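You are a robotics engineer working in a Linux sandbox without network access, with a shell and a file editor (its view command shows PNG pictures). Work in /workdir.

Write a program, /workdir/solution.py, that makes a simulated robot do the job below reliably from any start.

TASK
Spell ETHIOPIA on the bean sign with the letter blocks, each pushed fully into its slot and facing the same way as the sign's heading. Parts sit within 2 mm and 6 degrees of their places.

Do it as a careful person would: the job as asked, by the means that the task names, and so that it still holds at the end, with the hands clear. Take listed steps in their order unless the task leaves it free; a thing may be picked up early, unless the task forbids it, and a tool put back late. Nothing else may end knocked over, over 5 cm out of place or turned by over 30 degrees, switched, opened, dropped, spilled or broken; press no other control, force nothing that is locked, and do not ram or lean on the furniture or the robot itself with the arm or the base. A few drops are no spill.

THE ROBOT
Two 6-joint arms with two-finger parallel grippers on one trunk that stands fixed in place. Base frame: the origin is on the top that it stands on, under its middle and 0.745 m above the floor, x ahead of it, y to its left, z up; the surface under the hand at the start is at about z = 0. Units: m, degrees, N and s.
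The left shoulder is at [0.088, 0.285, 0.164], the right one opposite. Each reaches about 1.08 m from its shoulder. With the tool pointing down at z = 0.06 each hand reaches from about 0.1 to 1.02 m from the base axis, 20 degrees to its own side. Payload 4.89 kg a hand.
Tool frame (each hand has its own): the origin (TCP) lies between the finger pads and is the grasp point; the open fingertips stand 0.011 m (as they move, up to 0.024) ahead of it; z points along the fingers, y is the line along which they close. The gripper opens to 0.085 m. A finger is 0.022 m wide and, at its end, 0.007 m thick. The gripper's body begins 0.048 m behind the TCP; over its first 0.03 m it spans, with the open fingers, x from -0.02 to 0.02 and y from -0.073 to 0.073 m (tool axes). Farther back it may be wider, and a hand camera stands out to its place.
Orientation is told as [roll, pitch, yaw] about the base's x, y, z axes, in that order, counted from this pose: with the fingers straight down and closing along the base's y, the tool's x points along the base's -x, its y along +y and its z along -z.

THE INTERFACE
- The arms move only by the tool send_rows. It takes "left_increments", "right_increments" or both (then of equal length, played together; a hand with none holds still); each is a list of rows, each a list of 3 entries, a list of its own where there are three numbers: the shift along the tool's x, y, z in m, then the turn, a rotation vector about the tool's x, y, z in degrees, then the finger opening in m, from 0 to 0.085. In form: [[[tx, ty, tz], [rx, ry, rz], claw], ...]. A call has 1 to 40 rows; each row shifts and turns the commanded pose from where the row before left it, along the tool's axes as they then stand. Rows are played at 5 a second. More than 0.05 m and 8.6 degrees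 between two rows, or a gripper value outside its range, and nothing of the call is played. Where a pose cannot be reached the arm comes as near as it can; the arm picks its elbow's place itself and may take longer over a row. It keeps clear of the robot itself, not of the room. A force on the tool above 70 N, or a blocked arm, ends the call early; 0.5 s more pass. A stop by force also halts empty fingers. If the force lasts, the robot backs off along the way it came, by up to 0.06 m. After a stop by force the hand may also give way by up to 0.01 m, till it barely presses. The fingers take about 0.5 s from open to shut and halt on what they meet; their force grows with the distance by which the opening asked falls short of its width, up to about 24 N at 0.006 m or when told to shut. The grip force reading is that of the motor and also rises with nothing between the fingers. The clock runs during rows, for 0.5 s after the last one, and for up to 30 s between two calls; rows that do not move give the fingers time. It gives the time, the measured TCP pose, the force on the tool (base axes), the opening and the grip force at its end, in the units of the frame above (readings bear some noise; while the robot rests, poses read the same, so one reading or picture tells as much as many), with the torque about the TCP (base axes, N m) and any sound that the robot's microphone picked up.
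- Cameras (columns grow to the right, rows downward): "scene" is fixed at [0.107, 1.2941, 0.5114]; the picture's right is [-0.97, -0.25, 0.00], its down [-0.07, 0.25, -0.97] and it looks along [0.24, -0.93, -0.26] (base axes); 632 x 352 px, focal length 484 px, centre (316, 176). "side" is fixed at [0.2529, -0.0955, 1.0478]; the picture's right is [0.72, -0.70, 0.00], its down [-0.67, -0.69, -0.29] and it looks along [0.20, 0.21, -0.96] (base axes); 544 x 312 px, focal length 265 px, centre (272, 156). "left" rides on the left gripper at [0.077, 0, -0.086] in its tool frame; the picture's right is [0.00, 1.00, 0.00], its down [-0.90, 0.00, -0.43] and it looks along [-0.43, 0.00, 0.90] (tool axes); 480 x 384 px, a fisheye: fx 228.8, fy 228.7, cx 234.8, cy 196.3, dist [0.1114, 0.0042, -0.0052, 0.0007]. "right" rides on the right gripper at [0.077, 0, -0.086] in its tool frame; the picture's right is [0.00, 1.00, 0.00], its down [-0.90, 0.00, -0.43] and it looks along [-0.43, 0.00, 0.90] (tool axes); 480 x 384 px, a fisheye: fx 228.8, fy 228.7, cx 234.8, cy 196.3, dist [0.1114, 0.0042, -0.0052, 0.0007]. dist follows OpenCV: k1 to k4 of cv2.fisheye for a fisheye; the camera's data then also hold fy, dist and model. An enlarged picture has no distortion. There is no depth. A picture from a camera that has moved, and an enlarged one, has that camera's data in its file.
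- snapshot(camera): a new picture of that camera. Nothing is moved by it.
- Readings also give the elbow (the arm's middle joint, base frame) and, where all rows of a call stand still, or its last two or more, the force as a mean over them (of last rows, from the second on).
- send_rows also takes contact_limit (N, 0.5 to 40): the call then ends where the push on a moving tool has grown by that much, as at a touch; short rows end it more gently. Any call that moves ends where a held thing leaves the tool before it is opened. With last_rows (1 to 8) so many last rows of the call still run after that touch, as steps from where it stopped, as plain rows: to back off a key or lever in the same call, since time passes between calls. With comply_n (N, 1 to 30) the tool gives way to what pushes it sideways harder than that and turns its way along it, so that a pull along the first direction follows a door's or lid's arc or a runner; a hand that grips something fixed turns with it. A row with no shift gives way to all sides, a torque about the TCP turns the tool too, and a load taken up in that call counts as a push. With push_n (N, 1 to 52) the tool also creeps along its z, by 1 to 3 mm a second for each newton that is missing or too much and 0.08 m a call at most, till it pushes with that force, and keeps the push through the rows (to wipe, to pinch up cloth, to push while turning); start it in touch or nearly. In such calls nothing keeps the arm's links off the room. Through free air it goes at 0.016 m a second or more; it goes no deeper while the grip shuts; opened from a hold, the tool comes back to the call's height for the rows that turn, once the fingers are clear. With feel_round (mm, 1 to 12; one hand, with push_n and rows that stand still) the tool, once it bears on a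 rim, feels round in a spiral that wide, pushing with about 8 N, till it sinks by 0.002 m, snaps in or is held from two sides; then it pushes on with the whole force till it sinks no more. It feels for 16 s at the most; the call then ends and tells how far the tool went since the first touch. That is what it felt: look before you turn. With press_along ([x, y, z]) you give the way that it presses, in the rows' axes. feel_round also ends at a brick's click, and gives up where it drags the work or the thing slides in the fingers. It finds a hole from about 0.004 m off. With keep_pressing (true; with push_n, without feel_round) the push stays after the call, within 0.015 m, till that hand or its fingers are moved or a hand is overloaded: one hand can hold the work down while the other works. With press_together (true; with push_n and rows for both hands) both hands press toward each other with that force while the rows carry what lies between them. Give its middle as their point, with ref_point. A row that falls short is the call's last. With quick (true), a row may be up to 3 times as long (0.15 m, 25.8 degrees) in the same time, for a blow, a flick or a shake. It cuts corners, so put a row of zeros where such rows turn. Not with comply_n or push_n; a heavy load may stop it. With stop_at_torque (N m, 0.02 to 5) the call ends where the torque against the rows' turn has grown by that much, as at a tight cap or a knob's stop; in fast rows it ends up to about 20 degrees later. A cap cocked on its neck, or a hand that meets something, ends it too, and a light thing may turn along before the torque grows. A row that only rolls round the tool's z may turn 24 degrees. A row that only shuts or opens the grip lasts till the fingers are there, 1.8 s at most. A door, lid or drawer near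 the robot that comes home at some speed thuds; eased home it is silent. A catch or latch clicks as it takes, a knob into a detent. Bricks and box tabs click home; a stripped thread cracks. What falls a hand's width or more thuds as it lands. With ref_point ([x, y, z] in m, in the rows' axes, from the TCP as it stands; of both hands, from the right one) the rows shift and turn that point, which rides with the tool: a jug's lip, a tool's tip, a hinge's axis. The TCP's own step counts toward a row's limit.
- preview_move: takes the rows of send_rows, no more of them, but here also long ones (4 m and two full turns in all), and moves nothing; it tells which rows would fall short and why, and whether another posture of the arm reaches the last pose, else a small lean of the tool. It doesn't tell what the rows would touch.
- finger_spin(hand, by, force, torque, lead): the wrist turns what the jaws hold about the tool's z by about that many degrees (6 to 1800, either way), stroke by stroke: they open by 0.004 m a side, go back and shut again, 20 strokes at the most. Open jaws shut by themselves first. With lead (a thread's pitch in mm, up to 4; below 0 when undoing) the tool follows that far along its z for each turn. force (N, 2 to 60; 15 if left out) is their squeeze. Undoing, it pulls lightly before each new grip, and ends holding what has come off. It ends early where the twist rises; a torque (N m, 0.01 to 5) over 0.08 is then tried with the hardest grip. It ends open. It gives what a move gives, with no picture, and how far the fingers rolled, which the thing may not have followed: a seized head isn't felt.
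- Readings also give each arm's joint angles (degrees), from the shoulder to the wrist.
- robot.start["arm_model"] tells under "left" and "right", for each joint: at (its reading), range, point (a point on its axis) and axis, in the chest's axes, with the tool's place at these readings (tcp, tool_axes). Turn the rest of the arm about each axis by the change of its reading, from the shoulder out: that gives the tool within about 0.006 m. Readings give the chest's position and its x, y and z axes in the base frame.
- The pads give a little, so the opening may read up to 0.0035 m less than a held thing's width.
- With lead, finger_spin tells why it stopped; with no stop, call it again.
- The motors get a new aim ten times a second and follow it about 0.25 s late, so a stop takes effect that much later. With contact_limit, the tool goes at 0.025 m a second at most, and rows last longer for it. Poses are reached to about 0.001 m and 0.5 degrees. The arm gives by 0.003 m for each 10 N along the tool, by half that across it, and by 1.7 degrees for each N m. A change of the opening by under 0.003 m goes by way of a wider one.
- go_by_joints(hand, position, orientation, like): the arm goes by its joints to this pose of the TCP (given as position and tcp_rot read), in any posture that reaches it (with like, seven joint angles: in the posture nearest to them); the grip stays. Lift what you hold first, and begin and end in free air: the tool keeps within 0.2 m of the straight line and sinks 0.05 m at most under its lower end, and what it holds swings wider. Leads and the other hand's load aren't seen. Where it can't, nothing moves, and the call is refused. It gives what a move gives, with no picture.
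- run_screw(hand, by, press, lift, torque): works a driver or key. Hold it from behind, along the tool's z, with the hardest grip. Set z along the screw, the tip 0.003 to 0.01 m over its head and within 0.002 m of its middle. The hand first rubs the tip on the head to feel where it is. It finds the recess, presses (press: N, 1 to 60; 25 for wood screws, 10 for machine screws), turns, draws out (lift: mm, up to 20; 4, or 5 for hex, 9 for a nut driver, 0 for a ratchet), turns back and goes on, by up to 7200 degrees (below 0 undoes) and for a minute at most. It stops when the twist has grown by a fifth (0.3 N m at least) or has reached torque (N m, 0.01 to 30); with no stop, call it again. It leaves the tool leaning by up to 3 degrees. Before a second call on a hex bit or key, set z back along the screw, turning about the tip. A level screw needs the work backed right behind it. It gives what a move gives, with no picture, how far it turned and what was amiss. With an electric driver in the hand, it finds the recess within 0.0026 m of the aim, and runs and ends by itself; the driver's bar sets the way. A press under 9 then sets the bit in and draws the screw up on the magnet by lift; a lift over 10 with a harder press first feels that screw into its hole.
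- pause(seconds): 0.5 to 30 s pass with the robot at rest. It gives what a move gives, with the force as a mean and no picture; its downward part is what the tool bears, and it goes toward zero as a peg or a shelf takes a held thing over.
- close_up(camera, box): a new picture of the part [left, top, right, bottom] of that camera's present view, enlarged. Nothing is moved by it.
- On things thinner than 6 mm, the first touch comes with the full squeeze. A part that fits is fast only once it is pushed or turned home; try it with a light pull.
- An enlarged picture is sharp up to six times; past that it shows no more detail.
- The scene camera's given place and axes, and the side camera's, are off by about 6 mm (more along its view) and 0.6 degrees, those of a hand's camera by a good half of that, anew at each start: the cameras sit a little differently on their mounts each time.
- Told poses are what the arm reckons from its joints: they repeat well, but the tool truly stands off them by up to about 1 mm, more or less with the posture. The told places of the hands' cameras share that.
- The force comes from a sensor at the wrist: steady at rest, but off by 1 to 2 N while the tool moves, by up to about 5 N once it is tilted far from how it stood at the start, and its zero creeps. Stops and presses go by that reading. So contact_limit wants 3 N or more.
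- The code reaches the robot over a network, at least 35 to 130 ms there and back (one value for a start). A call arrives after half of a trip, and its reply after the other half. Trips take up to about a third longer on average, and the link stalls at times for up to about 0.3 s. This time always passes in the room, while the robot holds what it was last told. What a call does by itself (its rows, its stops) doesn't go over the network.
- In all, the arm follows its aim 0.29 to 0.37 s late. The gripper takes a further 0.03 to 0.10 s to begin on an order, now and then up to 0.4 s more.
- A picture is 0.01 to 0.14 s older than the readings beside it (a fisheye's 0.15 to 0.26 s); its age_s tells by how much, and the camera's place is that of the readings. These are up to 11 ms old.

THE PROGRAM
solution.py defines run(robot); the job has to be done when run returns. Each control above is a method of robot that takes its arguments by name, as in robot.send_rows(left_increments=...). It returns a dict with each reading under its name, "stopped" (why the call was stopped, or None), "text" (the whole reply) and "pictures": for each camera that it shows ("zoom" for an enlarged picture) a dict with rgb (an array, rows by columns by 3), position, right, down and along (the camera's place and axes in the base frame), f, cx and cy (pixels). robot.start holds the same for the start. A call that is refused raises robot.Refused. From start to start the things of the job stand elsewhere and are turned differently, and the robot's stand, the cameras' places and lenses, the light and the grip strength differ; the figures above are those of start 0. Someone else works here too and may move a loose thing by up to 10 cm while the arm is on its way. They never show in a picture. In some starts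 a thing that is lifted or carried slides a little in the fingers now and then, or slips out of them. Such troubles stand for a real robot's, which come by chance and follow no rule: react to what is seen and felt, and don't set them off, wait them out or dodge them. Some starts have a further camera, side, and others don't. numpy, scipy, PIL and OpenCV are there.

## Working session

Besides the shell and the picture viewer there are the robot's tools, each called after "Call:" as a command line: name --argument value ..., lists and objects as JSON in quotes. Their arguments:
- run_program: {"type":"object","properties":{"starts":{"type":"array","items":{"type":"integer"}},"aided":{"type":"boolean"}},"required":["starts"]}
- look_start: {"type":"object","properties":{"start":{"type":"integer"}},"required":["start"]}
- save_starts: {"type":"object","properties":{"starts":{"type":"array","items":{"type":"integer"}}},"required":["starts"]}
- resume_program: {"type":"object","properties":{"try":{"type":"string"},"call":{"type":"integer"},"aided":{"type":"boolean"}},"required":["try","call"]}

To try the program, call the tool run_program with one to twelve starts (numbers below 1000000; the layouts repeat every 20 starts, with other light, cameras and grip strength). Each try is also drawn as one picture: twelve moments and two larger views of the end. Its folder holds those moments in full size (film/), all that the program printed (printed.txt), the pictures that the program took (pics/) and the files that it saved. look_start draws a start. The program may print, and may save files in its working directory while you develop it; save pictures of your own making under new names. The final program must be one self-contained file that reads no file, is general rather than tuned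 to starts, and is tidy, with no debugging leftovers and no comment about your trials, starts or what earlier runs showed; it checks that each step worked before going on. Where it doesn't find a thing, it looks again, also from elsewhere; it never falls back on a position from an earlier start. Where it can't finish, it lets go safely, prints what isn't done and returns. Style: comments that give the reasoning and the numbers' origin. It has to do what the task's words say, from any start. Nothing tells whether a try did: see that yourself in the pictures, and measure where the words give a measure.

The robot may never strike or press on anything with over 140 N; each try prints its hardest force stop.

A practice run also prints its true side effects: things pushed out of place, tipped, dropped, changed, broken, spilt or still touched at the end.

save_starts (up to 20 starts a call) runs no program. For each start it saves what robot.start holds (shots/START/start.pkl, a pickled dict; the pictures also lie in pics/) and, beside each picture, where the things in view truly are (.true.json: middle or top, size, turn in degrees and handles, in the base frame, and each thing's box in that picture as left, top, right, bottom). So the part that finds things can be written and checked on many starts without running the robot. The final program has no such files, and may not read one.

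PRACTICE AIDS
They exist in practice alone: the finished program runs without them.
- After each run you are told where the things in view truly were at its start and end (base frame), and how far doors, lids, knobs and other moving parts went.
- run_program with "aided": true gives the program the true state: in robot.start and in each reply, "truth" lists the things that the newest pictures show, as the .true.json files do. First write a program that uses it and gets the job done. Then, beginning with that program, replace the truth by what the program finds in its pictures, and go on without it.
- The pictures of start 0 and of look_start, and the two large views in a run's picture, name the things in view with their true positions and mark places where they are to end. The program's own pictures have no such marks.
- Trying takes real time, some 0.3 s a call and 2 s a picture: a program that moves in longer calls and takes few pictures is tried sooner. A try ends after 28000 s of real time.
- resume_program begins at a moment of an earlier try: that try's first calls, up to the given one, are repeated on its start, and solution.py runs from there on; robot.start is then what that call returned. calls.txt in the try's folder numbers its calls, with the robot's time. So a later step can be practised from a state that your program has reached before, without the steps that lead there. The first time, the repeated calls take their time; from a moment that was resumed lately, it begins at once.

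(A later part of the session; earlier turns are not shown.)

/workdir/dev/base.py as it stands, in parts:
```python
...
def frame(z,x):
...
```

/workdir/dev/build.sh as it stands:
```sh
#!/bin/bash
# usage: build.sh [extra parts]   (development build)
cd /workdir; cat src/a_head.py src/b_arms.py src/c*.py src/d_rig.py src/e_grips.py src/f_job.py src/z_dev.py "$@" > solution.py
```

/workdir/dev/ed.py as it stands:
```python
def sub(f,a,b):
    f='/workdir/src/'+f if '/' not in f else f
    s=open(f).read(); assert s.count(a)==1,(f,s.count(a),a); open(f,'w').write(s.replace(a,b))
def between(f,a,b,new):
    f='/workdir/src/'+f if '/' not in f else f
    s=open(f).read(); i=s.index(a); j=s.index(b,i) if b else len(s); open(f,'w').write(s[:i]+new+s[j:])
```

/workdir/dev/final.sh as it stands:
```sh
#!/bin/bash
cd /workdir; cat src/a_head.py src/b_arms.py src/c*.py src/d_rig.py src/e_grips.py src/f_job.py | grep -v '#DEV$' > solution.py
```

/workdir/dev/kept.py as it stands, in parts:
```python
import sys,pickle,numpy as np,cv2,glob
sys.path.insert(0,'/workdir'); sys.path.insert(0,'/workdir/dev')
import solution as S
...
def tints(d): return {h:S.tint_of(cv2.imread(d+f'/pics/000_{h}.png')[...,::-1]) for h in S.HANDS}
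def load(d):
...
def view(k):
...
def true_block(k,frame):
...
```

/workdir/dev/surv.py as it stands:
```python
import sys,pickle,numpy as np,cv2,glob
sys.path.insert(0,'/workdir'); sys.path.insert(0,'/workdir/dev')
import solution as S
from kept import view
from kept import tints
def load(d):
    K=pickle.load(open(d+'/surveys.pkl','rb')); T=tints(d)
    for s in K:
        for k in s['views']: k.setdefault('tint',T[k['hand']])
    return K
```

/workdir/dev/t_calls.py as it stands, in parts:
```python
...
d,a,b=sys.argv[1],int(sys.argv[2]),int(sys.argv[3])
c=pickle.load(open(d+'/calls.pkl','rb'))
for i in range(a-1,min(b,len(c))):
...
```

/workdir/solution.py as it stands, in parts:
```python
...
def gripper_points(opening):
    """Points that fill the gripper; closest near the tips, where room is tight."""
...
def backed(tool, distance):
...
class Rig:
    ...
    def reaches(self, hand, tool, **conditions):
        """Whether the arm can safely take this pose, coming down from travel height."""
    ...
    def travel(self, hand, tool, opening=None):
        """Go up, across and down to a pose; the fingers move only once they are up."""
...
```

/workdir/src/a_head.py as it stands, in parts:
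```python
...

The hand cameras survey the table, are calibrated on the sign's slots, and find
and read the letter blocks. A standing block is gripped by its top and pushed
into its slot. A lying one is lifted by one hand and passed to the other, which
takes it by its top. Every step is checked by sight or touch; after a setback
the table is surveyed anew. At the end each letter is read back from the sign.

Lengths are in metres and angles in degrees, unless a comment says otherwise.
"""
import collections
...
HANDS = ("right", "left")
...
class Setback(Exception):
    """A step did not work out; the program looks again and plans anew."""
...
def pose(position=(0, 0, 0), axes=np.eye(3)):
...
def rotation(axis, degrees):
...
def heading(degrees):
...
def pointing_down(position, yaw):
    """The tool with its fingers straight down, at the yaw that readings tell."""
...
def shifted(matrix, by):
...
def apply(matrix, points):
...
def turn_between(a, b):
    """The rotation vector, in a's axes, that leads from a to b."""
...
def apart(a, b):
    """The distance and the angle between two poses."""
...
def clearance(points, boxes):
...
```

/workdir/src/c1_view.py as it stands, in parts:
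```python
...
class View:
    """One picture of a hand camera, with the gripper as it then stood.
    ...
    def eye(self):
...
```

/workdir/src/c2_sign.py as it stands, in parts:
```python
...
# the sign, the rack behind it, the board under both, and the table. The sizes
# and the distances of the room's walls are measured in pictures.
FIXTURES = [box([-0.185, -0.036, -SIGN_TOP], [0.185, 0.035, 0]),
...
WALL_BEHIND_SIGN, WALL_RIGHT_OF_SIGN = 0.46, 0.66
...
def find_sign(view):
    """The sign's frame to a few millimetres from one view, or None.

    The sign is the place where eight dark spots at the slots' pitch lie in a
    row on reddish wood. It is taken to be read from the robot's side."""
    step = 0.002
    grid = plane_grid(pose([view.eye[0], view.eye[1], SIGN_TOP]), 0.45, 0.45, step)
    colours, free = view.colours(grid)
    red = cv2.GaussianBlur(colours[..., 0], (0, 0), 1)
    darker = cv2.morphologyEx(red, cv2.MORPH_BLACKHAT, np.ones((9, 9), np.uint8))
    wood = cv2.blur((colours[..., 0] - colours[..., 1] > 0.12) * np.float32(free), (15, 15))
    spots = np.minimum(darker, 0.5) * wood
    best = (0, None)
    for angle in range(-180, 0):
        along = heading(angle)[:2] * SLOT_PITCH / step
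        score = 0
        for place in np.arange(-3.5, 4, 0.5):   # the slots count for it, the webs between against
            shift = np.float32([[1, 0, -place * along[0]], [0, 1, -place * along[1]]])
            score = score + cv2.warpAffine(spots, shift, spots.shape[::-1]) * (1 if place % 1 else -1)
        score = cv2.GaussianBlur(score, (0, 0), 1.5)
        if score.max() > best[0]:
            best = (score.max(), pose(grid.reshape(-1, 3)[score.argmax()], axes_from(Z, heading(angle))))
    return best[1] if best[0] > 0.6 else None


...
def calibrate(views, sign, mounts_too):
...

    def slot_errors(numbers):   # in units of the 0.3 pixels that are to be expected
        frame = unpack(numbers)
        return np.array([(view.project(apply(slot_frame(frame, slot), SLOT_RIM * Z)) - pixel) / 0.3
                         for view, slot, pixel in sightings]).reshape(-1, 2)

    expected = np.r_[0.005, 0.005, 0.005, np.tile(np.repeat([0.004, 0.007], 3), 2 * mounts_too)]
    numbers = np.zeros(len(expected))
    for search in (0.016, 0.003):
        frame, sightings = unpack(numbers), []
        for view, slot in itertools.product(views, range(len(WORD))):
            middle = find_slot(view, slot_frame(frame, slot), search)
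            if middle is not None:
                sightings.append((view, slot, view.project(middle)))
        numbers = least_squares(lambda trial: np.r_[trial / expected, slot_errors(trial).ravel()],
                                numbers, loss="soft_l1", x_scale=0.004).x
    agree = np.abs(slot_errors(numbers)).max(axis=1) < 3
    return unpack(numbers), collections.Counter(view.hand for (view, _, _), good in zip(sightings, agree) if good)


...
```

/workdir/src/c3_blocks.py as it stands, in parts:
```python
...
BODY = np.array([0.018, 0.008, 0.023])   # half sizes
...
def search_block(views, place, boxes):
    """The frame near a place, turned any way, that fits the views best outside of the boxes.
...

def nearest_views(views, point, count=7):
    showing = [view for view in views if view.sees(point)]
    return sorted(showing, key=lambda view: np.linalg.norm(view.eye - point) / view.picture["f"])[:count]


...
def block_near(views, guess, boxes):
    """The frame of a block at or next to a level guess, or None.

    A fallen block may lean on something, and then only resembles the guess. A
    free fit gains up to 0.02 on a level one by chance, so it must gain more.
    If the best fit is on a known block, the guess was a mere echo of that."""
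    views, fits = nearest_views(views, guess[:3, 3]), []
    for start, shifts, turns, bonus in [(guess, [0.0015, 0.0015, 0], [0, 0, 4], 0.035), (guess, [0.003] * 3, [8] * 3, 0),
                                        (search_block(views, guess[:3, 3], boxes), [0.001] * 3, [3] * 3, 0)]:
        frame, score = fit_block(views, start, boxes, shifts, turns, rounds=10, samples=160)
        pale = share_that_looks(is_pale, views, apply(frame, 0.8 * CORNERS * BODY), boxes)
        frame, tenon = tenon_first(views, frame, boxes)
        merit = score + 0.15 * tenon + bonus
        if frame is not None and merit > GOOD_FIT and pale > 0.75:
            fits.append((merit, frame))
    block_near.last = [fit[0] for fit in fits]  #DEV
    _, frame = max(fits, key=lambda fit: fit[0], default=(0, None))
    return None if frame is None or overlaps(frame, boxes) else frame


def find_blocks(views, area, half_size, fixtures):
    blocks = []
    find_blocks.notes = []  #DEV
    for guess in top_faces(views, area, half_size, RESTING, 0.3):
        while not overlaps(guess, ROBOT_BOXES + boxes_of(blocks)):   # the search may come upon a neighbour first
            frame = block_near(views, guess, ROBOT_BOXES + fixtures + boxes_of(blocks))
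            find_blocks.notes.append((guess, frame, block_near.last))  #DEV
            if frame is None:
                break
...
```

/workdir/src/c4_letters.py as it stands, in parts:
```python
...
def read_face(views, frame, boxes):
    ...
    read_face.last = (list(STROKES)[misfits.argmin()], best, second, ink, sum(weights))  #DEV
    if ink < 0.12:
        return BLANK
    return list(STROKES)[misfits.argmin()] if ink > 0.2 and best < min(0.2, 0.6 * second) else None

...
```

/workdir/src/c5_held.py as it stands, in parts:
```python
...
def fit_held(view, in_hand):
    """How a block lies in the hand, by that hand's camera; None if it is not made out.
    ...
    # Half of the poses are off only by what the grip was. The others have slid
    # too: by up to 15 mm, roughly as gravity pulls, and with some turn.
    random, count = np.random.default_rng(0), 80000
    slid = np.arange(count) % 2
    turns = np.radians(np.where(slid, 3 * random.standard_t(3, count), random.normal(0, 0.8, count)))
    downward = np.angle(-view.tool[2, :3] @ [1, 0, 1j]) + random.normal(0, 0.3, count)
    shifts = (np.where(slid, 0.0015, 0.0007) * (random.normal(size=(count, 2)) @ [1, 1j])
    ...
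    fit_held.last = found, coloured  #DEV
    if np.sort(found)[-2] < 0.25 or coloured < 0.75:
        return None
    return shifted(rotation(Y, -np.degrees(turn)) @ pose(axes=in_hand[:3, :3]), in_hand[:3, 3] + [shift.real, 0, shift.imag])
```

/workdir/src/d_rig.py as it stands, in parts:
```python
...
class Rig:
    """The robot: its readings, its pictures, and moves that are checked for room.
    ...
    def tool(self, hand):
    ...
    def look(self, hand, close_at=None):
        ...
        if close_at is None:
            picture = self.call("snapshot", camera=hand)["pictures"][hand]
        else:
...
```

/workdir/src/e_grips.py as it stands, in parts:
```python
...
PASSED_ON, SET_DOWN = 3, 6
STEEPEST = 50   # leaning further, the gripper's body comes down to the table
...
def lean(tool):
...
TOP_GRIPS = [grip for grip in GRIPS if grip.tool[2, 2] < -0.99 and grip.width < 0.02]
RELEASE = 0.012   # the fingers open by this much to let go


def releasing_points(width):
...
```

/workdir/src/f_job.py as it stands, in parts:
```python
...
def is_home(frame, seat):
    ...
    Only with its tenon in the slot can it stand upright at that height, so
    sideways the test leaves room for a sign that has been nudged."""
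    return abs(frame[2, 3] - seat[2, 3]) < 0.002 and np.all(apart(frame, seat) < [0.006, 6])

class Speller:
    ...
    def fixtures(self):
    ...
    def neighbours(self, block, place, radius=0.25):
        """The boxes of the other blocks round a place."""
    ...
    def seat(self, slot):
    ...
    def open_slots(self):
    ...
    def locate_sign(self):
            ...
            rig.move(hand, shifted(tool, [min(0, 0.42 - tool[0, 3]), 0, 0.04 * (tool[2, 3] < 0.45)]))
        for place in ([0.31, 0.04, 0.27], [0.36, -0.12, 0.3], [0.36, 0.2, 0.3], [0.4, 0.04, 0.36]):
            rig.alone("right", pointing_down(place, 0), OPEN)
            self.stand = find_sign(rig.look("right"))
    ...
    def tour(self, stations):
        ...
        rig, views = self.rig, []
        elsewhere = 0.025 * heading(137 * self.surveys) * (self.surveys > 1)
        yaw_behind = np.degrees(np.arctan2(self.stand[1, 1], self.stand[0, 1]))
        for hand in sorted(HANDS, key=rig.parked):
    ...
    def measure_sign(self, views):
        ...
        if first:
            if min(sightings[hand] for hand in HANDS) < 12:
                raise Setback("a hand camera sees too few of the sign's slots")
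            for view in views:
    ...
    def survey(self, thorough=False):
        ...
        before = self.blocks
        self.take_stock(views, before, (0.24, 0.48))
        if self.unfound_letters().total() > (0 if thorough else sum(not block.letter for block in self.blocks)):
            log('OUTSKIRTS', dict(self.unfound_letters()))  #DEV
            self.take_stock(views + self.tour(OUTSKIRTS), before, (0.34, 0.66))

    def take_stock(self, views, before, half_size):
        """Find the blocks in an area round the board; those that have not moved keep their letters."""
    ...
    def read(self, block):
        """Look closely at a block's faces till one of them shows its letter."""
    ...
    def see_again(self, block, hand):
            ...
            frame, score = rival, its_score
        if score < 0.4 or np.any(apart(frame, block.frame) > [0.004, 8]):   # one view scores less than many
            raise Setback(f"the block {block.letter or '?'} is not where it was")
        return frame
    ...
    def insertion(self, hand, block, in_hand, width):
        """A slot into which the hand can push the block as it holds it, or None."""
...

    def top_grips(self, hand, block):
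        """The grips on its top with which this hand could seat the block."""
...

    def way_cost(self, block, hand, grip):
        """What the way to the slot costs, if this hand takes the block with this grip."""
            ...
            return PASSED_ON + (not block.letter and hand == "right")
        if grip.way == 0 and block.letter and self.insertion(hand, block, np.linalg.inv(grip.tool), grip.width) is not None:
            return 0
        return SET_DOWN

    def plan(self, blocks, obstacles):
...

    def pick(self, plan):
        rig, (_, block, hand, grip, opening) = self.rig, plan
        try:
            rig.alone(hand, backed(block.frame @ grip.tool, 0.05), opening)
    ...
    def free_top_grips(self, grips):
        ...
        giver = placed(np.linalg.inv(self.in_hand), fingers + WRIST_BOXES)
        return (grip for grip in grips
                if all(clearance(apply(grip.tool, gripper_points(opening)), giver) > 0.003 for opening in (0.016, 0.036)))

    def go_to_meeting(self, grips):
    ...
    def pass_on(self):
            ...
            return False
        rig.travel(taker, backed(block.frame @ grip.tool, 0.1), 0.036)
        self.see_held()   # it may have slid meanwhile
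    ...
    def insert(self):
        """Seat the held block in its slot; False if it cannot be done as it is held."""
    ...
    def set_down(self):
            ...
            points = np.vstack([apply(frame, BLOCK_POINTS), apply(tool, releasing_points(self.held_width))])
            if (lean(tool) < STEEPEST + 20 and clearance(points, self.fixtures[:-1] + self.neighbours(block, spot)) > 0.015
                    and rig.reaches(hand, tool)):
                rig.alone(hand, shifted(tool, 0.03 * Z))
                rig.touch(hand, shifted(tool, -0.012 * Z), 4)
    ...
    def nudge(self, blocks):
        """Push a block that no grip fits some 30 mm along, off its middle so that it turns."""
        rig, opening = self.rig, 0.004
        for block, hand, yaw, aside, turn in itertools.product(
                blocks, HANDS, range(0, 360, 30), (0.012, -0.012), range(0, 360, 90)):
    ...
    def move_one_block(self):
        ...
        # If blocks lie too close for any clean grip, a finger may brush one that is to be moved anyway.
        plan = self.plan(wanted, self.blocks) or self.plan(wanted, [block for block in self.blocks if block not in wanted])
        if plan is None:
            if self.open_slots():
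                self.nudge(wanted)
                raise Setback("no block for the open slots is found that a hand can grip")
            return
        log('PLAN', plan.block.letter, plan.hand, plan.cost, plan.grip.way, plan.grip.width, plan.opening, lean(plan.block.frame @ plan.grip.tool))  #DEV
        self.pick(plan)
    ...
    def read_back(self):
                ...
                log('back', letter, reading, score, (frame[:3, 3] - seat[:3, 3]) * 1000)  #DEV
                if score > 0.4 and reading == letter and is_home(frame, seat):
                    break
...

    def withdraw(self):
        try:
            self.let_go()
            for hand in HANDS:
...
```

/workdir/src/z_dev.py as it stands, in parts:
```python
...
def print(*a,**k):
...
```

View /tmp/m.png

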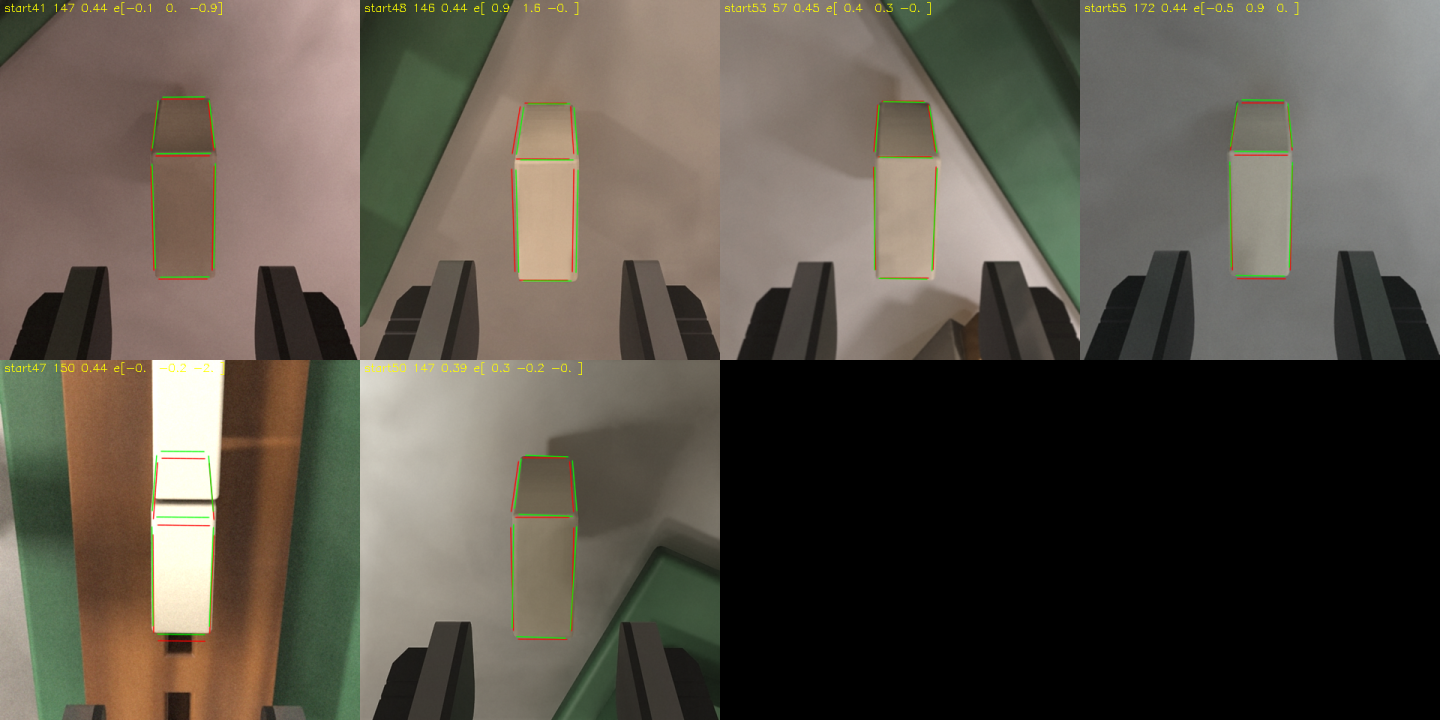

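```bash
cd /workdir; grep -A9 "#14[1-9] held" runs/015_start47/dev.txt | cut -c1-120 | head -12; python dev/t_calls.py runs/015_start47 144 151 | cut -c1-150; cat > /tmp/st3.py <<'EOF'
import sys; sys.path.insert(0,'/workdir/dev')
from surv import *
import kept, inspect
c=pickle.load(open('runs/015_start47/calls.pkl','rb'))
k=[k for k in kept.load('runs/015_start47') if k['call']==150][0]; t,e=kept.true_block(k,k['frame']); print(t['name']); last=None
for i in range(143,len(c)):
    for u in c[i][2].get('truth') or []:
        if u['name']==t['name'] and np.linalg.norm(np.subtract(u['centre'],t['centre']))<0.03:
            cur=(u['centre'],u['tilt'],u['yaw'])
            if cur!=last: print(i+1,c[i][2].get('t'),cur); last=cur
# all seated heights just after release
import collections; H=collections.Counter()
for d in sorted(glob.glob('runs/01[345]_*')):
    for k in kept.load(d):
        if k['tag']=='again' and abs(k['guess'][2,3]-0.08)<0.001: H[kept.true_block(k,k['frame'])[0]['centre'][2]]+=1
print(H)
src=inspect.getsource(S.find_sign).replace('return best[1] if best[0] > 0.6 else None','return best'); exec(src,S.__dict__)
for d in sorted(glob.glob('runs/01[45]_*')):
    c=pickle.load(open(d+'/calls.pkl','rb')); r=next(x[2] for x in c if x[0]=='snapshot'); i=[x[0] for x in c].index('snapshot')
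    f=sorted(glob.glob(d+'/pics/*_right.png'))[1]; pic=dict(r['pictures']['right'],rgb=cv2.imread(f)[...,::-1])
    rig=S.Rig.__new__(S.Rig); rig.state=c[i-1][2]
    b=S.find_sign(S.View('right',pic,rig.tool('right'),0.085,np.eye(4),kept.tints(d)['right']))
    if b[0]<2: print(d,b[0],b[1][:3,3],kept.tints(d)); cv2.imwrite('/tmp/m.png',np.hstack([cv2.imread(f),cv2.imread(d+'/pics/000_right.png'),cv2.imread(d+'/pics/000_left.png')]))
EOF
OMP_NUM_THREADS=1 python /tmp/st3.py
```

```text
 273.7 #141 held [0.76 0.48 0.51] 1.00 [0.0088 7.74]
 273.7 #142 slot [0.71 -0.0056]
 281.4 #146 above [0.22 0.58 -0.74] (right hand): the force on the tool changed by as muc
 283.1 #147 above [0.32 0.68 -0.84] None
 283.1 #147 above [0.32 0.68 -0.84] None
 283.1 #147 above [0.32 0.68 -0.84] None
 286.1 #150 again P 0.44 [0.0022 0.18] 0.47 [0.0057 4.88]
 286.1 #150 PLAN A right 4.22 3 0.0360 0.05 0.00
 294.7 #152 again A 0.57 [0.0003 1.78] 0.56 [0.0002 1.77]
 309.8 #158 held [0.77 0.55 0.30 0.80] 1.00 [0.0003 0.48]
144 r 11 {'contact_limit': 6} [0.2258, 0.0189, 0.1523] [-0.2, -8.0, -90.2] w 0.016 q [ 55   5 113 111  94 146] F [0.2, 1.3, 0.4] 
145 r 2  [0.2247, 0.0182, 0.137] [-0.2, -8.0, -89.7] w 0.016 q [ 55   6 114 114  94 145] F [-0.1, 1.4, 0.5] 
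146 r 7 {'contact_limit': 6} [0.2254, 0.0192, 0.1165] [-0.2, -7.9, -89.7] w 0.016 q [ 55   8 116 117  94 145] F [-0.7, 0.9, 1.9] in row 7 (right hand)
147 r 5 {'push_n': 10} [0.2255, 0.0193, 0.1164] [-0.2, -8.0, -89.7] w 0.016 q [ 55   8 116 117  94 145] F [-1.4, -1.3, 9.4] 
148 r 1  [0.2254, 0.0192, 0.1164] [-0.2, -7.9, -89.7] w 0.028 q [ 55   8 116 117  94 145] F [-0.1, 0.5, 0.3] 
149 r 4  [0.2253, 0.0188, 0.1921] [-0.2, -7.9, -89.7] w 0.028 q [ 55   2 109 105  94 145] F [-0.2, 0.7, -0.3] 
150 close_up right
151 r 38  [0.4586, 0.0658, 0.0762] [0.0, 0.2, 173.9] w 0.05 q [  38   27   98  125   90 -136] F [-0.1, 0.5, 0.6] 
letter p block
145 279.3 ([0.224, 0.013, 0.097], 8, -90.0)
146 281.4 ([0.225, 0.014, 0.076], 8, -90.0)
148 284.6 ([0.225, 0.013, 0.076], 7, -90.0)
149 286.1 ([0.225, 0.013, 0.076], 6, -90.0)
173 337.2 ([0.225, 0.01, 0.074], 0, -90.0)
Counter({0.074: 208, 0.076: 1})
runs/014_start48 1.1124122 [ 0.12260012 -0.02363439  0.057     ] {'right': array([1.0775862, 1.       , 0.942029 ], dtype=float32), 'left': array([1.1388888, 1.       , 0.9076923], dtype=float32)}
```

View /tmp/m.png

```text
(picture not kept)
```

```bash
cd /workdir; grep " held \|PLAN" runs/015_start47/dev.txt | awk '$1>225 && $1<280' | cut -c1-110; python dev/kept.py runs/015_start47 $(grep " held " runs/015_start47/dev.txt | awk '$1>235 && $1<280{print substr($2,2)}'); cat > /tmp/bk.py <<'EOF'
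import sys; sys.path.insert(0,'/workdir/dev')
from surv import *
import kept
dz=[];an=[];big=[]
for d in sorted(glob.glob('runs/01[45]_*')):
    for k in kept.load(d):
        if k['tag']=='back': dz.append((k['frame'][2,3]-k['guess'][2,3])*1000); an.append(S.turn_between(k['guess'],k['frame']))
        if k['tag']=='held':
            t,e=kept.true_block(k,k['frame']); tl=np.degrees(np.arccos(np.clip(k['frame'][2,2],-1,1)))
            if np.linalg.norm(e)>1.8 or abs(tl-t['tilt'])>2.5: big.append((d[-7:],k['call'],e.round(1).tolist(),round(tl),t['tilt']))
print(len(dz),np.percentile(dz,[0,2,50,98,100]).round(2)); print(np.percentile(np.abs(an),[50,98,100],axis=0).round(1)); print(*big,sep='\n')
s=[]
for d in sorted(glob.glob('runs/01[345]_*')):
    for v in load(d)[1:]: pass
EOF
OMP_NUM_THREADS=1 python /tmp/bk.py
```

```text
 235.0 #122 held [0.77 0.56 0.70] 1.00 [0.0002 0.0421]
 247.8 #131 PLAN P right 0.30 0 0.0160 0.0300 0.0000
 273.7 #141 held [0.76 0.48 0.51] 1.00 [0.0088 7.74]
160 [-0.97 -0.79  0.34  1.31  1.4 ]
[[1.1 0.1 0.1]
 [1.8 0.4 0.4]
 [1.8 0.7 1. ]]
('start43', 193, [-0.4, 0.4, 1.1], 46, 49)
('start43', 203, [0.3, -0.7, -1.8], 0, 2)
('start46', 170, [0.2, 1.8, -0.3], 46, 45)
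('start47', 141, [0.2, -2.4, -3.2], 8, 0)
('start47', 196, [0.4, -1.9, -2.7], 2, 0)
('start51', 190, [-0.0, -1.0, -3.2], 1, 1)
('start59', 190, [-0.2, -0.5, -2.8], 1, 2)
```

View /tmp/m.png

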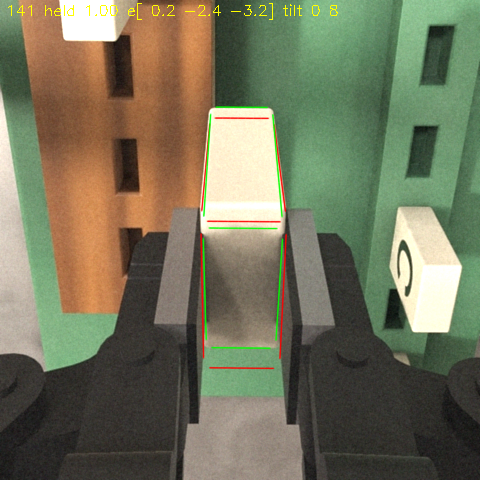

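```bash
cd /workdir; cat dev/t_held.py | head -30; cat > /tmp/sl.py <<'EOF'
import sys; sys.path.insert(0,'/workdir/dev')
from surv import *
import kept
rows=[]
for d in sorted(glob.glob('runs/01[1-5]_*')):
    for k in kept.load(d):
        if k['tag']=='held' and k['truth']:
            t,e=kept.true_block(k,k['guess']); tg=np.degrees(np.arccos(np.clip(k['guess'][2,2],-1,1))); tf=np.degrees(np.arccos(np.clip(k['frame'][2,2],-1,1)))
            if 2.2<np.linalg.norm(e)<20: rows.append((d[5:8]+d[-2:],k['call'],round(k['extra']*1000),round(np.linalg.norm(e)*1,1),round(tg),t['tilt'],round(tf)))
print(len(rows)); print('run call width slide guess_tilt true_tilt fit_tilt'); print(*[' '.join(map(str,r)) for r in rows],sep=' | ')
EOF
OMP_NUM_THREADS=1 python /tmp/sl.py
```

```text
import sys,time; sys.path.insert(0,'/workdir/dev')
from kept import *
import collections
np.set_printoptions(precision=2,suppress=True,linewidth=200)
rows=collections.defaultdict(list); ims=[]
for d in sorted(glob.glob(sys.argv[1])):
    for k in load(d):
        if k['tag']!='held': continue
        v=view(k); T=k['tool']; ih=np.linalg.inv(T)@k['guess']; t0=time.time()
        f=S.fit_held(v,ih); found,col=S.fit_held.last; rej=f is None; f=ih if rej else f; off=k.get('offset',0*S.Z)
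        fr=S.shifted(T@f,-off); t,e=true_block(k,fr); _,eg=true_block(k,S.shifted(k['guess'],-off))
        tl=lambda F: np.degrees(np.arccos(np.clip(F[2,2],-1,1)))-t['tilt']
        tag=('top' if ih[2,2]<-0.8 else 'side')+'_%d'%(k['extra']*1000); et=T[:3,:3].T@e; egt=T[:3,:3].T@eg
        if abs(tl(k['guess']))<8: rows[tag].append([*et,tl(fr),np.sort(found)[-2],col,egt[0],egt[2],tl(k['guess'])])
        if np.linalg.norm(e)>2.8 or abs(tl(fr))>3.5 or np.sort(found)[-2]<0.3 or col<0.9:
            print(d[-7:],k['call'],tag,et.round(1),round(tl(fr)),found,round(col,2),'REJ' if rej else '','guess err',egt.round(1),round(tl(k['guess'])))
            if abs(tl(k['guess']))<8: im=draw(v,[(k['guess'],(0,0,255)),(T@f,(0,255,0))]); cv2.putText(im,f"{d[-7:]} {k['call']}",(5,15),0,0.6,(0,255,255),1); ims.append(im[:,120:360])
for t,r in rows.items():
    r=np.array(r); print(t,len(r),'median',np.median(r,0),'\n     std',r.std(0),'min',r[:,4:6].min(0))
print(time.time()-t0)
if ims: cv2.imwrite('/tmp/m.png',np.hstack(ims[:7]))
28
run call width slide guess_tilt true_tilt fit_tilt
011t2 117 16 3.3 0 0 0 | 011t2 171 36 4.1 45 53 52 | 011t2 173 36 2.5 51 53 51 | 011t2 181 16 8.4 0 4 5 | 01121 80 16 3.3 0 0 0 | 01121 116 16 2.4 0 1 1 | 011t4 46 16 4.6 0 0 1 | 011t4 100 16 4.1 0 1 0 | 011t8 81 16 4.4 0 0 1 | 01314 205 16 2.2 0 0 0 | 013t2 62 16 2.8 0 0 0 | 013t2 177 16 5.1 0 1 2 | 013t9 203 16 3.3 0 1 0 | 01455 132 16 2.3 0 2 1 | 01457 42 16 2.3 0 0 1 | 01457 80 16 2.8 0 0 1 | 01457 109 36 6.5 0 0 0 | 01457 202 16 4.0 0 1 1 | 01543 103 16 5.6 0 1 0 | 01543 121 16 4.8 0 0 0 | 01543 157 16 3.1 0 0 0 | 01547 141 16 5.3 0 0 8 | 01547 196 16 4.6 0 0 2 | 01550 117 16 3.5 0 0 0 | 01550 135 16 3.8 0 0 0 | 01550 197 16 4.6 0 0 1 | 01559 45 16 5.0 0 0 1 | 01559 190 16 2.3 0 2 1
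```

```bash
cd /workdir; cat > /tmp/th.py <<'EOF'
import sys; sys.path.insert(0,'/workdir/dev')
from kept import *
from multiprocessing import Pool
def one(d):
    out=[]
    for k in load(d):
        if k['tag']!='held' or not k['truth']: continue
        v=view(k); T=k['tool']; f=S.fit_held(v,np.linalg.inv(T)@k['guess'])
        if f is None: out.append((d[5:8]+d[-2:],k['call'],-1,0,0)); continue
        t,e=true_block(k,T@f); out.append((d[5:8]+d[-2:],k['call'],round(float(np.linalg.norm(e)),1),round(np.degrees(np.arccos(np.clip((T@f)[2,2],-1,1)))-t['tilt'],1),round(S.lean(T))))
    return out
R=sum(Pool(2).map(one,sorted(glob.glob('runs/01[1345]_*'))),[])
R=[r for r in R if r[0]!='01116']
ok=np.array([r[2:4] for r in R if r[2]>=0]); print(len(R),'rej',len(R)-len(ok),'err pct',np.percentile(np.abs(ok),[50,90,99],axis=0).round(1).tolist())
print(*[' '.join(map(str,r)) for r in R if r[2]>2.6 or abs(r[3])>3 or r[2]<0],sep=' | ')
EOF
OMP_NUM_THREADS=1 python /tmp/th.py; python - <<'EOF'
import sys; sys.path.insert(0,'dev')
from ed import *
sub('c5_held.py','''    # too: by up to 15 mm, roughly as gravity pulls, and with some turn.
''','''    # too: by up to 15 mm, roughly as gravity pulls, and with some turn. That is
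    # a degree or so if the block hangs straight down, and more as the tool leans.
''')
sub('c5_held.py','''    turns = np.radians(np.where(slid, 3 * random.standard_t(3, count), random.normal(0, 0.8, count)))
''','''    swing = 1.1 + 2.7 * np.hypot(*view.tool[2, :2])
    turns = np.radians(np.where(slid, swing * random.standard_t(3, count), random.normal(0, 0.8, count)))
''')
EOF
dev/build.sh; OMP_NUM_THREADS=1 python /tmp/th.py
```

```text
418 rej 0 err pct [[0.7, 0.5], [1.4, 0.9], [2.5, 2.0]]
01547 141 4.0 7.9 0 | 01547 196 3.3 2.0 0 | 01551 190 3.4 -0.0 0 | 01559 190 2.8 -0.7 0
418 rej 0 err pct [[0.7, 0.4], [1.4, 0.9], [2.5, 1.8]]
01315 189 15.7 1.9 15 | 01547 196 2.7 1.2 0 | 01551 190 2.9 -0.5 0 | 01559 190 3.6 -1.7 0
```

```bash
cd /workdir; python - <<'EOF'
import sys; sys.path.insert(0,'dev')
from ed import *
between('a_head.py','The hand cameras survey','Lengths are in metres','''The hand cameras survey the table, are calibrated on the sign's slots, and find
and read the letter blocks. A standing block is gripped by its top and pushed
into its slot. A lying one is lifted by one hand and passed to the other, which
takes it by its top; one that no grip fits is first nudged round. Every step is
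checked by sight or touch, and after a setback the table is surveyed anew. At
the end each letter is read back from the sign, and both arms draw back.

''')
sub('c2_sign.py','''    return best[1] if best[0] > 0.6 else None
''','''    return best[1] if best[0] > 1.5 else None   # a whole row scores about 3, anything else under 0.5
''')
sub('c2_sign.py','lambda trial: np.r_[trial / expected, slot_errors(trial).ravel()]','lambda guess: np.r_[guess / expected, slot_errors(guess).ravel()]')
sub('c2_sign.py','''    for search in (0.016, 0.003):
''','''    for search in (0.016, 0.003):   # first as widely as the slots' pitch allows, then closely
''')
sub('c3_blocks.py','''    for start, shifts, turns, bonus in [(guess, [0.0015, 0.0015, 0], [0, 0, 4], 0.035), (guess, [0.003] * 3, [8] * 3, 0),
                                        (search_block(views, guess[:3, 3], boxes), [0.001] * 3, [3] * 3, 0)]:
''','''    level, tilted = (guess, [0.0015, 0.0015, 0], [0, 0, 4], 0.035), (guess, [0.003] * 3, [8] * 3, 0)
    any_way = search_block(views, guess[:3, 3], boxes), [0.001] * 3, [3] * 3, 0
    for start, shifts, turns, bonus in (level, tilted, any_way):
''')
sub('c3_blocks.py','''def find_blocks(views, area, half_size, fixtures):
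''','''def find_blocks(views, area, half_size, fixtures):
    """All blocks that the views show round a point, the plainest first."""
''')
sub('c3_blocks.py','''def nearest_views(views, point, count=7):
''','''def nearest_views(views, point, count=7):
    """The views that show a point largest."""
''')
sub('c4_letters.py','''    if ink < 0.12:
''','''    # A bare face has under 0.1 of ink and a sharp letter 0.7. The right glyph
    # misfits by under 0.1 in a close-up, and the next best by 0.15 or more.
    if ink < 0.12:
''')
sub('c5_held.py','''    if np.sort(found)[-2] < 0.25 or coloured < 0.75:
        return None
    return shifted(rotation(Y, -np.degrees(turn)) @ pose(axes=in_hand[:3, :3]), in_hand[:3, 3] + [shift.real, 0, shift.imag])
''','''    if np.sort(found)[-2] < 0.25 or coloured < 0.75:   # two edges at least, and mostly the right colours
        return None
    turned = rotation(Y, -np.degrees(turn)) @ pose(axes=in_hand[:3, :3])
    return shifted(turned, in_hand[:3, 3] + [shift.real, 0, shift.imag])
''')
sub('f_job.py','''    sideways the test leaves room for a sign that has been nudged."""
    return abs(frame[2, 3] - seat[2, 3]) < 0.002 and np.all(apart(frame, seat) < [0.006, 6])''','''    sideways the test leaves room for a sign that has been nudged. The job
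    allows 2 mm and 6 degrees; a measured angle may be 2 degrees off."""
    return abs(frame[2, 3] - seat[2, 3]) < 0.002 and np.all(apart(frame, seat) < [0.006, 4])''')
sub('f_job.py','''        for place in ([0.31, 0.04, 0.27], [0.36, -0.12, 0.3], [0.36, 0.2, 0.3], [0.4, 0.04, 0.36]):
''','''        # From the first place the camera takes in all that lies between the arms; the others add the sides.
        for place in ([0.28, 0.04, 0.27], [0.3, -0.12, 0.3], [0.3, 0.2, 0.3], [0.24, 0.04, 0.3], [0.4, 0.04, 0.36]):
''')
sub('f_job.py','''            if min(sightings[hand] for hand in HANDS) < 12:
''','''            if min(sightings[hand] for hand in HANDS) < 12:   # about half of what a clear sign gives
''')
sub('f_job.py','''        if score < 0.4 or np.any(apart(frame, block.frame) > [0.004, 8]):   # one view scores less than many
''','''        # In one view a block scores 0.6, or 0.4 in the hand's shadow; an empty place 0.1 to 0.3.
        if score < 0.35 or np.any(apart(frame, block.frame) > [0.004, 8]):
''')
sub('f_job.py','''        if grip.way == 0 and block.letter and self.insertion(hand, block, np.linalg.inv(grip.tool), grip.width) is not None:
            return 0
        return SET_DOWN
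''','''        return 0 if grip.way == 0 and block.letter and self.seats_with(hand, block, grip) else SET_DOWN
''')
between('f_job.py','    def top_grips(','    def way_cost(','''    def seats_with(self, hand, block, grip):
        return self.insertion(hand, block, np.linalg.inv(grip.tool), grip.width) is not None

    def top_grips(self, hand, block):
        """The grips on its top with which this hand could seat the block."""
        return (grip for grip in TOP_GRIPS if self.seats_with(hand, block, grip))

''')
sub('f_job.py','''        return (grip for grip in grips
                if all(clearance(apply(grip.tool, gripper_points(opening)), giver) > 0.003 for opening in (0.016, 0.036)))
''','''        taker = np.vstack([gripper_points(2 * BODY[1]), gripper_points(TAKING)])
        return (grip for grip in grips if clearance(apply(grip.tool, taker), giver) > 0.003)
''')
sub('f_job.py','rig.travel(taker, backed(block.frame @ grip.tool, 0.1), 0.036)','rig.travel(taker, backed(block.frame @ grip.tool, 0.1), TAKING)')
sub('e_grips.py','''RELEASE = 0.012   # the fingers open by this much to let go
''','''RELEASE = 0.012   # the fingers open by this much to let go
TAKING = 0.036    # the opening to take a block from the other hand: 10 mm to spare on each side
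''')
sub('f_job.py','''            if (lean(tool) < STEEPEST + 20 and clearance(points, self.fixtures[:-1] + self.neighbours(block, spot)) > 0.015
                    and rig.reaches(hand, tool)):
''','''            things = self.fixtures[:-1] + self.neighbours(block, spot)   # all but the table
            if lean(tool) < STEEPEST + 20 and clearance(points, things) > 0.015 and rig.reaches(hand, tool):
''')
sub('f_job.py','''        plan = self.plan(wanted, self.blocks) or self.plan(wanted, [block for block in self.blocks if block not in wanted])
''','''        unwanted = [block for block in self.blocks if block not in wanted]
        plan = self.plan(wanted, self.blocks) or self.plan(wanted, unwanted)
''')
sub('f_job.py','''            if self.open_slots():
                self.nudge(wanted)
                raise Setback("no block for the open slots is found that a hand can grip")
            return
''','''            if not self.open_slots():   # reading has shown that the last ones are in place
                return
            self.nudge(wanted)
            raise Setback("no block for the open slots is found that a hand can grip")
''')
sub('f_job.py','''    def pick(self, plan):
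''','''    def pick(self, plan):
        """Look at a block once more from just above, grip it and lift it."""
''')
sub('f_job.py','''    def withdraw(self):
''','''    def withdraw(self):
        """Put down what is still held, and take both hands well clear of the sign."""
''')
sub('f_job.py','''                if score > 0.4 and reading == letter''','''                if score > 0.4 and reading == letter''')
sub('f_job.py','''        self.take_stock(views, before, (0.24, 0.48))
''','''        self.take_stock(views, before, (0.24, 0.48))   # the board, and a hand's width or more all round
''')
sub('f_job.py','''before, (0.34, 0.66))
''','''before, (0.34, WALL_RIGHT_OF_SIGN))
''')
sub('f_job.py','''        elsewhere = 0.025 * heading(137 * self.surveys) * (self.surveys > 1)
''','''        elsewhere = 0.025 * heading(137 * self.surveys) * (self.surveys > 1)   # the golden angle never repeats
''')
sub('f_job.py','''        rig, opening = self.rig, 0.004
''','''        rig, opening = self.rig, 0.004   # nearly shut, the fingers fit between the sign and the rack
''')
EOF
dev/final.sh; awk 'length>120{print FILENAME":"NR": "length": "$0}' solution.py; grep -n "\blog(\|keep(\|DEV\|\.last\b\|\.notes" solution.py | grep -v np.log; python - <<'EOF'
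import ast,builtins,re
src=open('/workdir/solution.py').read(); tree=ast.parse(src)
names=[n.id for n in ast.walk(tree) if isinstance(n,ast.Name) and isinstance(n.ctx,ast.Load)]+[n.attr for n in ast.walk(tree) if isinstance(n,ast.Attribute)]
defs=[n.name for n in ast.walk(tree) if isinstance(n,(ast.FunctionDef,ast.ClassDef))]+[t.id for n in tree.body if isinstance(n,ast.Assign) for x in n.targets for t in ast.walk(x) if isinstance(t,ast.Name)]
print('unused',[d for d in defs if d not in names and not d.startswith('__')])
bound=set(defs)|{n.id for n in ast.walk(tree) if isinstance(n,ast.Name) and not isinstance(n.ctx,ast.Load)}|{a.arg for a in ast.walk(tree) if isinstance(a,ast.arg)}|{(a.asname or a.name) for a in ast.walk(tree) if isinstance(a,ast.alias)}|set(dir(builtins))|{h.name for h in ast.walk(tree) if isinstance(h,ast.ExceptHandler)}
print('unbound',{n.id for n in ast.walk(tree) if isinstance(n,ast.Name)}-bound)
print('open/pickle',re.findall(r'open\(|pickle|truth|imread',src))
import sys; sys.path.insert(0,'/workdir'); import solution as S, numpy as np, pickle
for n in range(20):
    class R: start=pickle.load(open(f'/workdir/shots/{n}/start.pkl','rb'))
    rig=S.Rig(R); print(''.join('y' if rig.reaches('right',S.pointing_down(p,0)) else '-' for p in ([0.28, 0.04, 0.27], [0.3, -0.12, 0.3], [0.3, 0.2, 0.3], [0.24, 0.04, 0.3], [0.4, 0.04, 0.36])),end=' ')
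EOF
```

```text
unused ['run']
unbound set()
open/pickle []
y-yyy y-yyy y-yyy y-yyy y-yyy y-yyy y-yyy y-yyy y-yyy y-yyy y-yyy y-yyy y-yyy y-yyy y-yyy y-yyy y-yyy y-yyy y-yyy y-yyy 
```

```bash
cd /workdir; cat dev/final.sh; cat dev/ed.py; grep -n "def locate_sign" -A45 src/f_job.py; wc -l solution.py src/*.py
```

```text
#!/bin/bash
cd /workdir; cat src/a_head.py src/b_arms.py src/c*.py src/d_rig.py src/e_grips.py src/f_job.py | grep -v '#DEV$' > solution.py
def sub(f,a,b):
    f='/workdir/src/'+f if '/' not in f else f
    s=open(f).read(); assert s.count(a)==1,(f,s.count(a),a); open(f,'w').write(s.replace(a,b))
def between(f,a,b,new):
    f='/workdir/src/'+f if '/' not in f else f
    s=open(f).read(); i=s.index(a); j=s.index(b,i) if b else len(s); open(f,'w').write(s[:i]+new+s[j:])
84:    def locate_sign(self):
85-        """Find the sign roughly, which also tells where the walls are."""
86-        rig = self.rig
87-        for hand in HANDS:   # a hand may start close to the wall, where it has no room to turn
88-            tool = rig.tool(hand)
89-            rig.move(hand, shifted(tool, [min(0, 0.42 - tool[0, 3]), 0, 0.04 * (tool[2, 3] < 0.45)]))
90-        # From the first place the camera takes in all that lies between the arms; the others add the sides.
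91-        for place in ([0.28, 0.04, 0.27], [0.3, -0.12, 0.3], [0.3, 0.2, 0.3], [0.24, 0.04, 0.3], [0.4, 0.04, 0.36]):
92-            rig.alone("right", pointing_down(place, 0), OPEN)
93-            self.stand = find_sign(rig.look("right"))
94-            if self.stand is not None:
95-                rig.wall = self.stand[0, 3] + WALL_BEHIND_SIGN
96-                rig.side_wall = min(NEAREST_SIDE_WALL, self.stand[1, 3] - WALL_RIGHT_OF_SIGN)
97-                return
98-        raise Setback("the sign is not in sight")
99-
100-    def tour(self, stations):
101-        """Pictures from both hands. Each new survey stands a little elsewhere than the last."""
102-        rig, views = self.rig, []
103-        elsewhere = 0.025 * heading(137 * self.surveys) * (self.surveys > 1)   # the golden angle never repeats
104-        yaw_behind = np.degrees(np.arctan2(self.stand[1, 1], self.stand[0, 1]))
105-        for hand in sorted(HANDS, key=rig.parked):
106-            mirror = MIRROR[hand][1]
107-            for behind, left, yaw in stations:
108-                eye = apply(self.stand, np.array([-left * mirror, behind, 0.2 - SIGN_TOP])) + elsewhere
109-                yaw = yaw * mirror + yaw_behind
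110-                tool = pointing_down(eye + CAMERA_ON_TOOL[0, 3] * heading(yaw), yaw)
111-                if rig.reaches(hand, tool):
112-                    rig.alone(hand, tool, OPEN)
113-                    views.append(rig.look(hand))
114-        return views
115-
116-    def measure_sign(self, views):
117-        """Find the sign's place from its open slots; the first time, calibrate the cameras too."""
118-        rig, first = self.rig, self.sign is None
119-        stand, sightings = calibrate(views, self.stand, first)
120-        log('SIGN', (stand[:3, 3] - self.stand[:3, 3]) * 1000, apart(stand, self.stand)[1], dict(sightings))  #DEV
121-        if first:
122-            if min(sightings[hand] for hand in HANDS) < 12:   # about half of what a clear sign gives
123-                raise Setback("a hand camera sees too few of the sign's slots")
124-            for view in views:
125-                rig.mount[view.hand] = rig.lens[view.hand].mount = view.mount
126-            self.sign = stand @ rotation(Z, 0 if heading_is_in_front(views, stand) else 180)
127-            self.stand = stand
128-        elif sightings.total() > 3:
129-            self.sign, self.stand = stand @ np.linalg.inv(self.stand) @ self.sign, stand
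  1750 solution.py
   135 src/a_head.py
   104 src/b_arms.py
   134 src/c1_view.py
   117 src/c2_sign.py
   247 src/c3_blocks.py
    84 src/c4_letters.py
    67 src/c5_held.py
   214 src/d_rig.py
    84 src/e_grips.py
   587 src/f_job.py
    24 src/z_collect.py
    46 src/z_dev.py
    27 src/z_drop.py
    42 src/z_test.py
  3662 total
```

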